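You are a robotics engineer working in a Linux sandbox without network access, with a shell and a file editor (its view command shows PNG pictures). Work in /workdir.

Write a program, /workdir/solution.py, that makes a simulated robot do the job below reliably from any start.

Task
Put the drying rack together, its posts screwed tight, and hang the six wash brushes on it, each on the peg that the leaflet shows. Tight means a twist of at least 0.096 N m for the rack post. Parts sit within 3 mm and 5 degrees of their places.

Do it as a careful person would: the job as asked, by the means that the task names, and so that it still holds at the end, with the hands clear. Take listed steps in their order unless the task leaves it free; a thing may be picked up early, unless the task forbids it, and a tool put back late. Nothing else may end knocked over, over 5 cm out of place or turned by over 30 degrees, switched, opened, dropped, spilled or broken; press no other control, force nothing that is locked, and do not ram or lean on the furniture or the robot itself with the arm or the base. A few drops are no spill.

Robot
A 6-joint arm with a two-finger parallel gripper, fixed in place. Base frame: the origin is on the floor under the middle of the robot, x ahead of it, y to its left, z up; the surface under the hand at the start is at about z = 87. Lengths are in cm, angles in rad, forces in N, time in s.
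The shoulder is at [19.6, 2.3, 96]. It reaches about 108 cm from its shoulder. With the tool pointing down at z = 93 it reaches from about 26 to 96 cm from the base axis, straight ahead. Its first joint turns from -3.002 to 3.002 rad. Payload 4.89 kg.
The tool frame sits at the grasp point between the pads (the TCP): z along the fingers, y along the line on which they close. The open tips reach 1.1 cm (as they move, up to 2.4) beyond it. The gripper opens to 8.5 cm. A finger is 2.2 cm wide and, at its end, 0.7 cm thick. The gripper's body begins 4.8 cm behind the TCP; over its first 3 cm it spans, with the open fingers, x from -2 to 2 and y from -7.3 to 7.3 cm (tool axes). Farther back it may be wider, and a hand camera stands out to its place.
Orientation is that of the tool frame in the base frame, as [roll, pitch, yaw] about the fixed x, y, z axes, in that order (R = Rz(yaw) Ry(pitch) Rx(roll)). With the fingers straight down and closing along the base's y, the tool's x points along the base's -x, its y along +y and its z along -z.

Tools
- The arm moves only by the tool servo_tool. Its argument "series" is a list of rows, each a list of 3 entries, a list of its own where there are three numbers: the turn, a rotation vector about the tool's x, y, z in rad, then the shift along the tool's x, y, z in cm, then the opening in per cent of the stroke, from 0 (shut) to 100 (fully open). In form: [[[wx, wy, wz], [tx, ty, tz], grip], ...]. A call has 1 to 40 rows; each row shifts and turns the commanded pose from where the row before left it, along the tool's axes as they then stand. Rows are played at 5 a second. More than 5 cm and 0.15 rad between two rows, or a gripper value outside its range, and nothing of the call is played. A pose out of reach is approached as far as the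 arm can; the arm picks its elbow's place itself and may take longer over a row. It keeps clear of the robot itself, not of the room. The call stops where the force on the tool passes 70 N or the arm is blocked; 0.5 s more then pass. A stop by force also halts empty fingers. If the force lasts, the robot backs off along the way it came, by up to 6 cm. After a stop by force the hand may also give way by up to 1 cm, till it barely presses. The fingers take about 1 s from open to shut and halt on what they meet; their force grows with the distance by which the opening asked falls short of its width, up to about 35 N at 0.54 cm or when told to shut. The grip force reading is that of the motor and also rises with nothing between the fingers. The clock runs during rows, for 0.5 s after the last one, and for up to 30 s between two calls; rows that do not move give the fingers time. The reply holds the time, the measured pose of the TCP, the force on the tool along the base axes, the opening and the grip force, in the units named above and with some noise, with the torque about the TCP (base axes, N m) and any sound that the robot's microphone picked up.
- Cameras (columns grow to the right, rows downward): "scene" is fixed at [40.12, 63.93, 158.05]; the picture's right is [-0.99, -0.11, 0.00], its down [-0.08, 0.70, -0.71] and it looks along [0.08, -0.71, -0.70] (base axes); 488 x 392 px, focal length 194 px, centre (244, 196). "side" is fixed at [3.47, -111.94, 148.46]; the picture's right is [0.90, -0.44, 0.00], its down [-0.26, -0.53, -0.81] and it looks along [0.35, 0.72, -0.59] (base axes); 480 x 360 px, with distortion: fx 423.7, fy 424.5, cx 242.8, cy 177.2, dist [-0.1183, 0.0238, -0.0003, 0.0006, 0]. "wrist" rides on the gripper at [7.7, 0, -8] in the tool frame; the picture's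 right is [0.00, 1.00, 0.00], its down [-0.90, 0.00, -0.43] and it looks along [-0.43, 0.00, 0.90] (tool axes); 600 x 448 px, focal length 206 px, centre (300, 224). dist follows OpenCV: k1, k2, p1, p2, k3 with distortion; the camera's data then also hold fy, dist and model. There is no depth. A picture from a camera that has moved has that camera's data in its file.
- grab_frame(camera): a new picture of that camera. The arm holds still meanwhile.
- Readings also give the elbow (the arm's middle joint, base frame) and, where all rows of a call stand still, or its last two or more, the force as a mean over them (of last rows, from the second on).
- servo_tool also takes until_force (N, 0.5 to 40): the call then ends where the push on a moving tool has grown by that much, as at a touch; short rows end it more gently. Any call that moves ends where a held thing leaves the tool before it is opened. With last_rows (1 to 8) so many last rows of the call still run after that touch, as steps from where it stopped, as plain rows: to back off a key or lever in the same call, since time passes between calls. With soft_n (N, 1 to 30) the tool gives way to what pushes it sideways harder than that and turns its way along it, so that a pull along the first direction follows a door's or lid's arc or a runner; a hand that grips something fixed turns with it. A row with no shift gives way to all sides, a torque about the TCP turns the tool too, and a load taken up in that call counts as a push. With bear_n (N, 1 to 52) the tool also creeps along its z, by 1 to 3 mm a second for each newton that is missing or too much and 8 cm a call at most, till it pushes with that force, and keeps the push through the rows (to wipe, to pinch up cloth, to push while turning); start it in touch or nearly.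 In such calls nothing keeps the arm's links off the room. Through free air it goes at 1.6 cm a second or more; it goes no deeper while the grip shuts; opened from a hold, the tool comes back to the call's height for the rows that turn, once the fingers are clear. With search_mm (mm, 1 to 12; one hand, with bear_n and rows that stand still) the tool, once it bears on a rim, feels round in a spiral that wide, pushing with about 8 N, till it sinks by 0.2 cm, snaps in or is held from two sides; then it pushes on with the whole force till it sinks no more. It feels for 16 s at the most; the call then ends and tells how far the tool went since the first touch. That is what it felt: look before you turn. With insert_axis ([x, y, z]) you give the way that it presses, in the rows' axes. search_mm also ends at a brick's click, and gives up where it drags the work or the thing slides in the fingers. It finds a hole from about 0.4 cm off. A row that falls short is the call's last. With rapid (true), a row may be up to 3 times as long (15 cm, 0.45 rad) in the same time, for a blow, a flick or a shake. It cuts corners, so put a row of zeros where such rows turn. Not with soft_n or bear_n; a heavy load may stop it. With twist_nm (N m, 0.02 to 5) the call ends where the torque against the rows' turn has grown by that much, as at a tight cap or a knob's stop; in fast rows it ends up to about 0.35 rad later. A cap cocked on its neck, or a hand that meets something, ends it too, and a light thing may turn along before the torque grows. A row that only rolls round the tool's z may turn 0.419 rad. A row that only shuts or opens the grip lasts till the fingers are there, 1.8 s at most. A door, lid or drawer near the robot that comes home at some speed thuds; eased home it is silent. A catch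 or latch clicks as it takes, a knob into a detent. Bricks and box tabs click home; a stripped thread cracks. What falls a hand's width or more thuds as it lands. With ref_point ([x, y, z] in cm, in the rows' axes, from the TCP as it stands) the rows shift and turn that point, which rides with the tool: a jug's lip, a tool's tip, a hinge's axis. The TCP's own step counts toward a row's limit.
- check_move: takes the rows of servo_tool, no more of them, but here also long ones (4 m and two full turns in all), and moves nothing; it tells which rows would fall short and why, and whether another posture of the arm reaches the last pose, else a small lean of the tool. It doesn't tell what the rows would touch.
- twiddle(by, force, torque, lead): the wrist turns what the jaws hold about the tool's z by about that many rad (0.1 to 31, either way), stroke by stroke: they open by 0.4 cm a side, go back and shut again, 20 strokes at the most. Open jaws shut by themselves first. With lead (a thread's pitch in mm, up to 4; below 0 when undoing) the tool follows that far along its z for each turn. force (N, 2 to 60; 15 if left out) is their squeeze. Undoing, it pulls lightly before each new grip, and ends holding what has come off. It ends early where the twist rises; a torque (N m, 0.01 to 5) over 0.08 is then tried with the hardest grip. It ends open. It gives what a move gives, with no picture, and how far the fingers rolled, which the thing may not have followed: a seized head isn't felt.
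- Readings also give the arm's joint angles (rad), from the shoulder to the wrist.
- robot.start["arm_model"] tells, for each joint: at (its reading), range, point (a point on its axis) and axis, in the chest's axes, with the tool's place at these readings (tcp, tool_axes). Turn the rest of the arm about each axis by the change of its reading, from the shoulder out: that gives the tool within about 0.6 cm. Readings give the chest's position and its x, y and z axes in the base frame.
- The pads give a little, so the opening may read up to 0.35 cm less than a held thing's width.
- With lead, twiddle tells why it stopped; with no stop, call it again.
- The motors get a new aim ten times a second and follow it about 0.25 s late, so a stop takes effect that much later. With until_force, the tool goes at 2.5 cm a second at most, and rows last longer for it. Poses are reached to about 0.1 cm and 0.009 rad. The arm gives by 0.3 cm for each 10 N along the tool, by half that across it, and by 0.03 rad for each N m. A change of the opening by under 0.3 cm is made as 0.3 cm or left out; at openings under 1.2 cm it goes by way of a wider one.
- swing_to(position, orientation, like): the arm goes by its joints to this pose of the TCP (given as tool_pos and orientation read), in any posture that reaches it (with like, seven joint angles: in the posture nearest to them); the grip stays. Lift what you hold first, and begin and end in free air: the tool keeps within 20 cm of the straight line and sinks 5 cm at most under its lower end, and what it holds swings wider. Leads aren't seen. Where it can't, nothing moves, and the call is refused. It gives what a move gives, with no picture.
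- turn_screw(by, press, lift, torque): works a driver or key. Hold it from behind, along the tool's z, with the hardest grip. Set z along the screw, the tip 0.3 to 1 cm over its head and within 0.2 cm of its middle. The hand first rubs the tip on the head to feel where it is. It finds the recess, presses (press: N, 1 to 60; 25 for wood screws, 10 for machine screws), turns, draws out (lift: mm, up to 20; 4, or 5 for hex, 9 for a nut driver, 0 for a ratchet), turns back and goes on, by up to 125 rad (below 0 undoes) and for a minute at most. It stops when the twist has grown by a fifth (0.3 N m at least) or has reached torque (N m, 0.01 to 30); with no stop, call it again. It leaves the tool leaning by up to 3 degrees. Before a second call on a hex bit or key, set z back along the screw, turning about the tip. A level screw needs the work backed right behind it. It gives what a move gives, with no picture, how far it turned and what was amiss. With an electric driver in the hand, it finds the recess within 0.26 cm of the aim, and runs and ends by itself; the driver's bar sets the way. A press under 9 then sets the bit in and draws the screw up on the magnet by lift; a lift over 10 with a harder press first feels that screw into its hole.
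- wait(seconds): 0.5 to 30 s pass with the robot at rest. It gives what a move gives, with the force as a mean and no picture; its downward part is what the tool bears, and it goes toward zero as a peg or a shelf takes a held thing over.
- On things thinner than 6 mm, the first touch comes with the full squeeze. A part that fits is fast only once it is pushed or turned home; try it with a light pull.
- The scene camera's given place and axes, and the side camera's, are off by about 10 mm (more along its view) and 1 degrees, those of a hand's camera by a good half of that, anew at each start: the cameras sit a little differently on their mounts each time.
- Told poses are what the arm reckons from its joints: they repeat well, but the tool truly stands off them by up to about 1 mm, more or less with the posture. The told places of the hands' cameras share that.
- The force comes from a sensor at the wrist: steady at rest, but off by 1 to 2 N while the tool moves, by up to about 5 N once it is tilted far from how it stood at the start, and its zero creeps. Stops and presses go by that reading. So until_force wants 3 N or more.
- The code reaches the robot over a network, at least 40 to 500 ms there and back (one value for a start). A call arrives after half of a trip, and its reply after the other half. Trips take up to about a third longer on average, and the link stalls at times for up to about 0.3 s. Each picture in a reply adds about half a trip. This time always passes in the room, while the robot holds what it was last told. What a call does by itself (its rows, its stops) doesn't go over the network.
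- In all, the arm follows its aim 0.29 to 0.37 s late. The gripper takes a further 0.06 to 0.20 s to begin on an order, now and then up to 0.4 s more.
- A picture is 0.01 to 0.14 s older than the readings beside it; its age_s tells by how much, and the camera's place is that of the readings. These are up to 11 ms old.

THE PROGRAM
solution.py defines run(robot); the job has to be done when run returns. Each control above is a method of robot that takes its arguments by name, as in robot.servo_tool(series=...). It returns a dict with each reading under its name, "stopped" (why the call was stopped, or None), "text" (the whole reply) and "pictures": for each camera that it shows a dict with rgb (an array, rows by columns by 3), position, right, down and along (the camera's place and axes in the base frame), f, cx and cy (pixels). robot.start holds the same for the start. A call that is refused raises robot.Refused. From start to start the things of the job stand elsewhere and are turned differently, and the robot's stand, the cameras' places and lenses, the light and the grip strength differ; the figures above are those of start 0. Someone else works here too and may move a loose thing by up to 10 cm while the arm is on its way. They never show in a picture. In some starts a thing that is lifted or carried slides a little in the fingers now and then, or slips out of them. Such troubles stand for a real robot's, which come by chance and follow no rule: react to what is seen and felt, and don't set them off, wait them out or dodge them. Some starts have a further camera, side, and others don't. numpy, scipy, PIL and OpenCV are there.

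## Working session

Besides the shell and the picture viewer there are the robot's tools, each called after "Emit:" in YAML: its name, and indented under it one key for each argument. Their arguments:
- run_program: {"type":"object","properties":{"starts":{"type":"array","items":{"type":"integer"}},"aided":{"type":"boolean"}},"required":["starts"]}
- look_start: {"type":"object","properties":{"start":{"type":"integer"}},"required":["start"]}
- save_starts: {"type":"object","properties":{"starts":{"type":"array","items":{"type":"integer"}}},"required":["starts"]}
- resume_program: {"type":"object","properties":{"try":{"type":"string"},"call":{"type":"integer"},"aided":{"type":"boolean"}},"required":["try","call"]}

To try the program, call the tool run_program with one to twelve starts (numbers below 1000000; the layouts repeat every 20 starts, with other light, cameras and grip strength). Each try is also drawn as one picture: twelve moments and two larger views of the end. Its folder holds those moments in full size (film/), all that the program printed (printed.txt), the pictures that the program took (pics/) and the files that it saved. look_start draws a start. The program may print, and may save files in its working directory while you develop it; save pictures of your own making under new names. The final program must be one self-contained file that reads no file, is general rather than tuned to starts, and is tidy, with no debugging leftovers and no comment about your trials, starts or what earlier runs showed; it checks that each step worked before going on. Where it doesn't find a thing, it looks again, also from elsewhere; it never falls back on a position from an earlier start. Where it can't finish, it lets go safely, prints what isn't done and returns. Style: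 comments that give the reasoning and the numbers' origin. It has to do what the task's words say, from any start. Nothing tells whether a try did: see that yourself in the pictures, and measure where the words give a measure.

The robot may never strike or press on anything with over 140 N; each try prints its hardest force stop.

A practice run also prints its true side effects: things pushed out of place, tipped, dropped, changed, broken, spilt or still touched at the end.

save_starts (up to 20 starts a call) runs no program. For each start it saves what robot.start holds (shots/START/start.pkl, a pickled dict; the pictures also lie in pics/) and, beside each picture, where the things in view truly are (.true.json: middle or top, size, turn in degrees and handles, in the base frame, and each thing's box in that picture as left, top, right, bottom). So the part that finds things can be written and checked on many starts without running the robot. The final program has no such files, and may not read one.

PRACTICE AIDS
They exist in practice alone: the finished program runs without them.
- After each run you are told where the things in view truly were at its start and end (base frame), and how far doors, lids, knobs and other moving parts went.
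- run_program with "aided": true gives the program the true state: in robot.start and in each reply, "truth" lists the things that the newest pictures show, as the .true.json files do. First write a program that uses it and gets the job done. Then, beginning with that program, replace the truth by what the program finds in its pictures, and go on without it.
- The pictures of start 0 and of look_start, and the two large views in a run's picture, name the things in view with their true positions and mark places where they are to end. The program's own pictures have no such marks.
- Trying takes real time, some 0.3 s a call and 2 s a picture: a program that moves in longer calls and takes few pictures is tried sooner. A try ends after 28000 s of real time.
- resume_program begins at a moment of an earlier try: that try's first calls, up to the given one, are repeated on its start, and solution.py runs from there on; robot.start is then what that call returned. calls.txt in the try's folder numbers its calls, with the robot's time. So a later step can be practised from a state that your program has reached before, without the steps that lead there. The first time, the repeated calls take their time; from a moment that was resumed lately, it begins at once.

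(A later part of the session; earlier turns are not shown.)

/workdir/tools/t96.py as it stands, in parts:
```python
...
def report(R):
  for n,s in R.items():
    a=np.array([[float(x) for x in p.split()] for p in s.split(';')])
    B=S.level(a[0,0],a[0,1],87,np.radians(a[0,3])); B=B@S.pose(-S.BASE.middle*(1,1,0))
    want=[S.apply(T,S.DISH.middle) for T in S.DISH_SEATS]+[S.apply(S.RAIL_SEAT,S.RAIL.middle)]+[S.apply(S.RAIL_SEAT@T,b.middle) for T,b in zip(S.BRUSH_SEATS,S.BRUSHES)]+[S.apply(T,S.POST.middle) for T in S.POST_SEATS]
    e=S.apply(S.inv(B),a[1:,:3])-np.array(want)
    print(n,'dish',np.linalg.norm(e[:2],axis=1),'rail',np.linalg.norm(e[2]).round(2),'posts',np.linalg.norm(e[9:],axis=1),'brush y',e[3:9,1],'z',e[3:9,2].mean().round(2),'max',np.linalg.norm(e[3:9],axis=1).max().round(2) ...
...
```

```bash
cd /workdir/tools && cat > t_100.py <<'E'
from t96 import report
R={
81240:"46.4 -61.9 88.6 -89;44.6 -56.1 89.1 -89;44.8 -67.7 89.1 -89;47.3 -61.9 106.6 -89;45.9 -52.4 99.6 -89;45.9 -56.2 99.8 -90;46.0 -60.0 100.0 -89;46.1 -63.9 100.2 -89;46.2 -67.6 100.4 -89;46.2 -71.4 100.6 -89;48.8 -54.3 98.4 0;49.0 -69.5 98.4 0",
81241:"43.5 -54.7 88.6 -89;41.7 -49.0 89.1 -89;41.9 -60.6 89.1 -89;44.4 -54.7 106.6 -89;42.9 -45.2 99.6 -89;43.0 -49.0 99.8 -89;43.1 -52.8 100.0 -89;43.1 -56.7 100.3 -89;43.3 -60.5 100.4 -90;43.3 -64.2 100.6 -89;45.9 -47.1 98.4 0;46.1 -62.3 98.4 0",
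81242:"47.5 -63.0 88.6 -96;46.4 -57.1 89.1 -96;45.2 -68.5 89.1 -96;48.4 -63.1 106.6 -96;48.0 -53.5 99.6 -95;47.8 -57.3 99.8 -96;47.4 -61.1 100.0 -96;46.7 -64.9 100.2 -96;46.6 -68.6 100.4 -96;46.2 -72.5 100.6 -95;50.8 -55.7 98.4 0;49.2 -70.8 98.4 0",
81243:"44.6 -64.9 88.6 -100;44.0 -58.9 89.1 -100;41.9 -70.2 89.1 -100;45.5 -65.0 106.6 -100;45.9 -55.4 99.6 -100;45.2 -59.2 99.8 -99;44.5 -63.0 100.1 -100;43.9 -66.6 100.2 -100;43.4 -70.4 100.4 -100;42.4 -74.2 100.6 -100;48.4 -57.8 98.4 0;45.8 -72.8 98.4 0",
81245:"42.8 -64.2 88.6 -100;42.1 -58.3 89.1 -100;40.2 -69.7 89.1 -100;43.7 -64.4 106.6 -100;44.0 -54.8 99.6 -100;43.4 -58.6 99.8 -100;42.8 -62.4 100.0 -100;42.1 -66.1 100.2 -100;41.5 -69.9 100.4 -100;40.8 -73.5 100.7 -100;46.6 -57.2 98.4 0;44.0 -72.2 98.4 0",
81247:"45.1 -64.3 88.6 -92;43.5 -58.5 89.1 -92;43.2 -70.0 89.1 -92;46.0 -64.3 106.6 -92;45.0 -54.8 99.6 -92;44.9 -58.6 99.8 -92;44.7 -62.4 100.0 -92;44.6 -66.2 100.2 -92;44.6 -70.0 100.4 -92;44.3 -73.9 100.6 -92;47.8 -56.8 98.4 0;47.4 -72.0 98.4 0",
81250:"78.4 -29.7 88.6 -92;77.0 -23.9 89.1 -93;76.5 -35.5 89.1 88;79.4 -29.7 106.6 -92;78.5 -20.2 99.6 -93;78.3 -23.9 99.8 -93;78.2 -27.7 100.0 -92;78.2 -31.6 100.2 -93;78.0 -35.4 100.4 -93;77.7 -39.2 100.6 -92;81.2 -22.2 98.4 0;80.6 -37.4 98.4 0",
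81251:"78.2 -24.4 88.6 -83;75.8 -18.9 89.1 -83;77.3 -30.4 89.1 -83;79.1 -24.3 106.6 -83;76.7 -15.1 99.6 -84;77.3 -18.8 99.8 -83;77.7 -22.6 100.0 -83;78.1 -26.4 100.2 -83;78.7 -30.0 100.4 -83;79.0 -34.0 100.6 -83;79.8 -16.6 98.4 0;81.6 -31.7 98.4 0",
81257:"27.0 -67.8 88.6 -144;30.7 -63.0 89.1 -145;21.3 -69.8 89.1 -144;27.5 -68.5 106.6 -144;34.6 -62.0 99.6 -145;31.6 -64.3 99.8 -143;28.4 -66.5 100.0 -144;25.3 -68.6 100.2 -145;22.2 -71.1 100.4 -145;19.2 -73.2 100.6 -145;34.6 -65.4 98.4 0;22.3 -74.3 98.4 0",
81259:"49.6 -58.5 88.6 -89;47.9 -52.8 89.1 -90;48.0 -64.4 89.1 -89;50.5 -58.5 106.6 -89;49.0 -49.1 99.6 -89;49.1 -52.8 99.8 -89;49.2 -56.6 100.0 -89;49.2 -60.5 100.2 -90;49.3 -64.3 100.5 -89;49.2 -68.1 100.6 -89;52.0 -50.9 98.4 0;52.2 -66.1 98.4 0"}
report(R)
E
python3 t_100.py; cd ..; md5sum solution.py runs/100_start81250/solution.py; grep -n "open(\|np.load\|pickle\|truth\|imwrite\|\.save" solution.py; for d in runs/097_* runs/098_* runs/099_* runs/100_*; do n=$(grep -vc "The rack is built" $d/printed.txt); [ $n -gt 0 ] && { echo "== $d"; grep -v "The rack is built" $d/printed.txt; }; done
```

```text
81240 dish [0.06 0.06] rail 0.05 posts [0.14 0.08] brush y [0.14 0.07 0.1  0.14 0.17 0.1 ] z -0.37 max 0.41 yaw 1.0
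81241 dish [0.09 0.09] rail 0.05 posts [0.14 0.08] brush y [0.04 0.07 0.1  0.04 0.17 0.1 ] z -0.35 max 0.42 yaw 1.0
81242 dish [0.07 0.1 ] rail 0.06 posts [0.12 0.11] brush y [-0.03  0.17  0.17 -0.13  0.16  0.17] z -0.37 max 0.42 yaw 1.0
81243 dish [0.08 0.13] rail 0.08 posts [0.12 0.16] brush y [ 0.1   0.07  0.04  0.08  0.24 -0.08] z -0.35 max 0.45 yaw 1.0
81245 dish [0.12 0.13] rail 0.08 posts [0.13 0.18] brush y [0.02 0.09 0.16 0.11 0.18 0.12] z -0.35 max 0.43 yaw 0.0
81247 dish [0.13 0.06] rail 0.06 posts [0.04 0.17] brush y [0.04 0.07 0.   0.04 0.17 0.01] z -0.37 max 0.41 yaw 0.0
81250 dish [0.12 0.08] rail 0.15 posts [0.14 0.07] brush y [0.24 0.17 0.2  0.34 0.27 0.1 ] z -0.37 max 0.5 yaw 1.0
81251 dish [0.07 0.1 ] rail 0.06 posts [0.15 0.1 ] brush y [0.11 0.26 0.19 0.13 0.28 0.09] z -0.37 max 0.47 yaw 1.0
81257 dish [0.05 0.06] rail 0.01 posts [0.13 0.1 ] brush y [0.24 0.34 0.24 0.12 0.32 0.25] z -0.37 max 0.51 yaw 1.0
81259 dish [0.13 0.09] rail 0.05 posts [0.14 0.08] brush y [ 0.03  0.07  0.1   0.04  0.07 -0.1 ] z -0.35 max 0.39 yaw 1.0
47e33562cb10d5367f1d491d65116aed  solution.py
47e33562cb10d5367f1d491d65116aed  runs/100_start81250/solution.py
== runs/097_start609
left dish: the fingers met something 0.5 cm before the dish
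== runs/097_start612
rail: the rail is not where it was
yellow brush: it slipped out of the fingers
== runs/097_start657
white brush: it slipped out of the fingers
== runs/097_start737
rail: the rail is not where it was
rail: the rail is not seen in its place
== runs/097_start757
white brush: the white brush has to be taken another way
== runs/098_start621
blue brush: it slipped out of the fingers
== runs/098_start627
left post: the post can't be made out in the fingers
left post: the post stands on its stud, and has to be taken from above
green brush: the green brush has to be taken another way
== runs/098_start631
rail: the rail is not seen in its place
== runs/100_start81242
left dish: the fingers met something 0.6 cm before the dish
== runs/100_start81245
rail: the rail is not where it was
== runs/100_start81250
rail: it slipped out of the fingers
rail: the rail is not where it was
white brush: the white brush does not hang square
== runs/100_start81257
left dish: the dish is not where it was
```

View /workdir/runs/100_start81250/film.png

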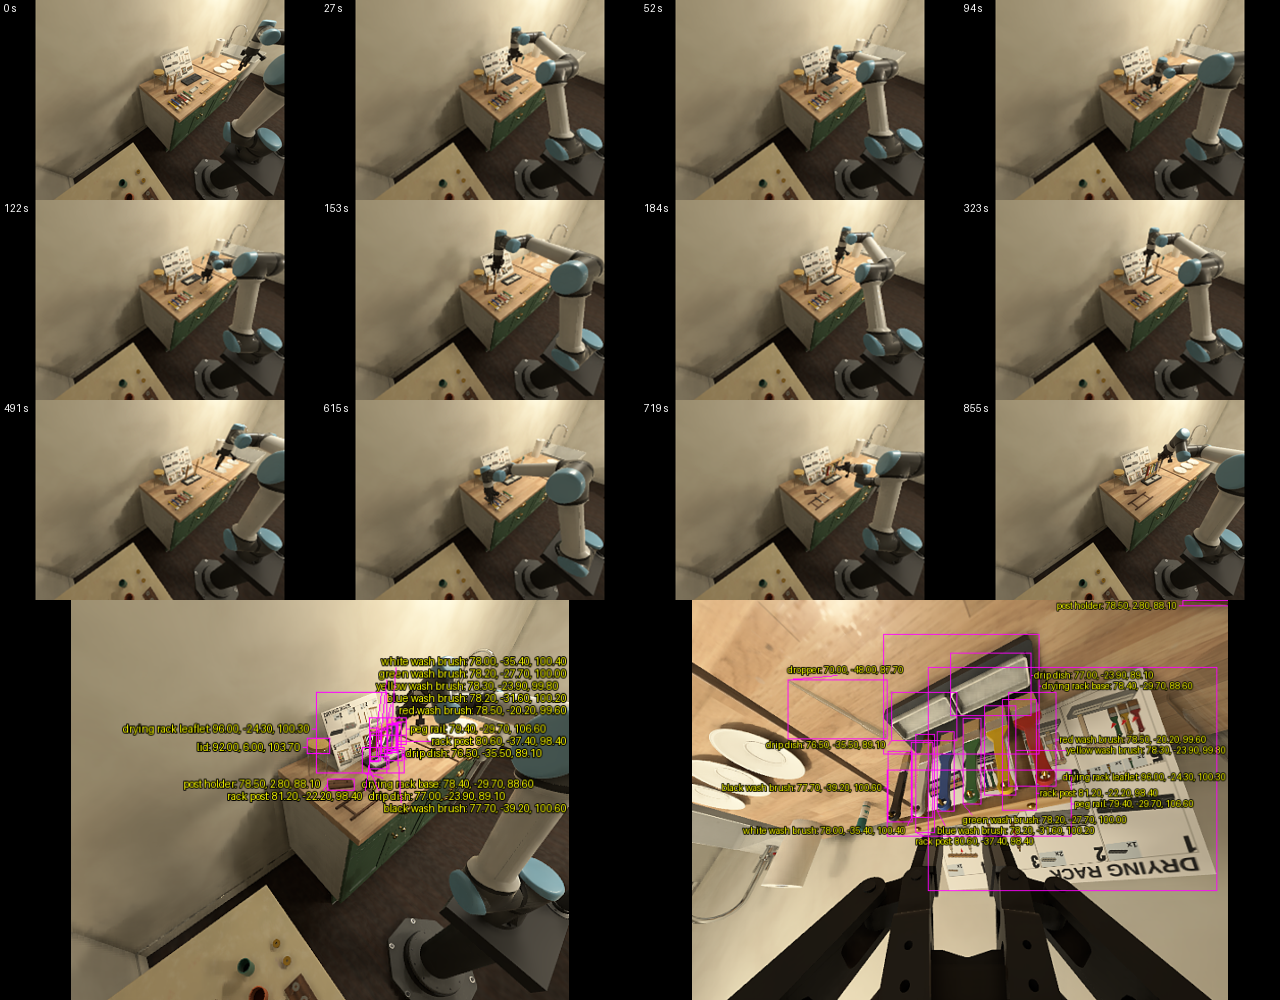

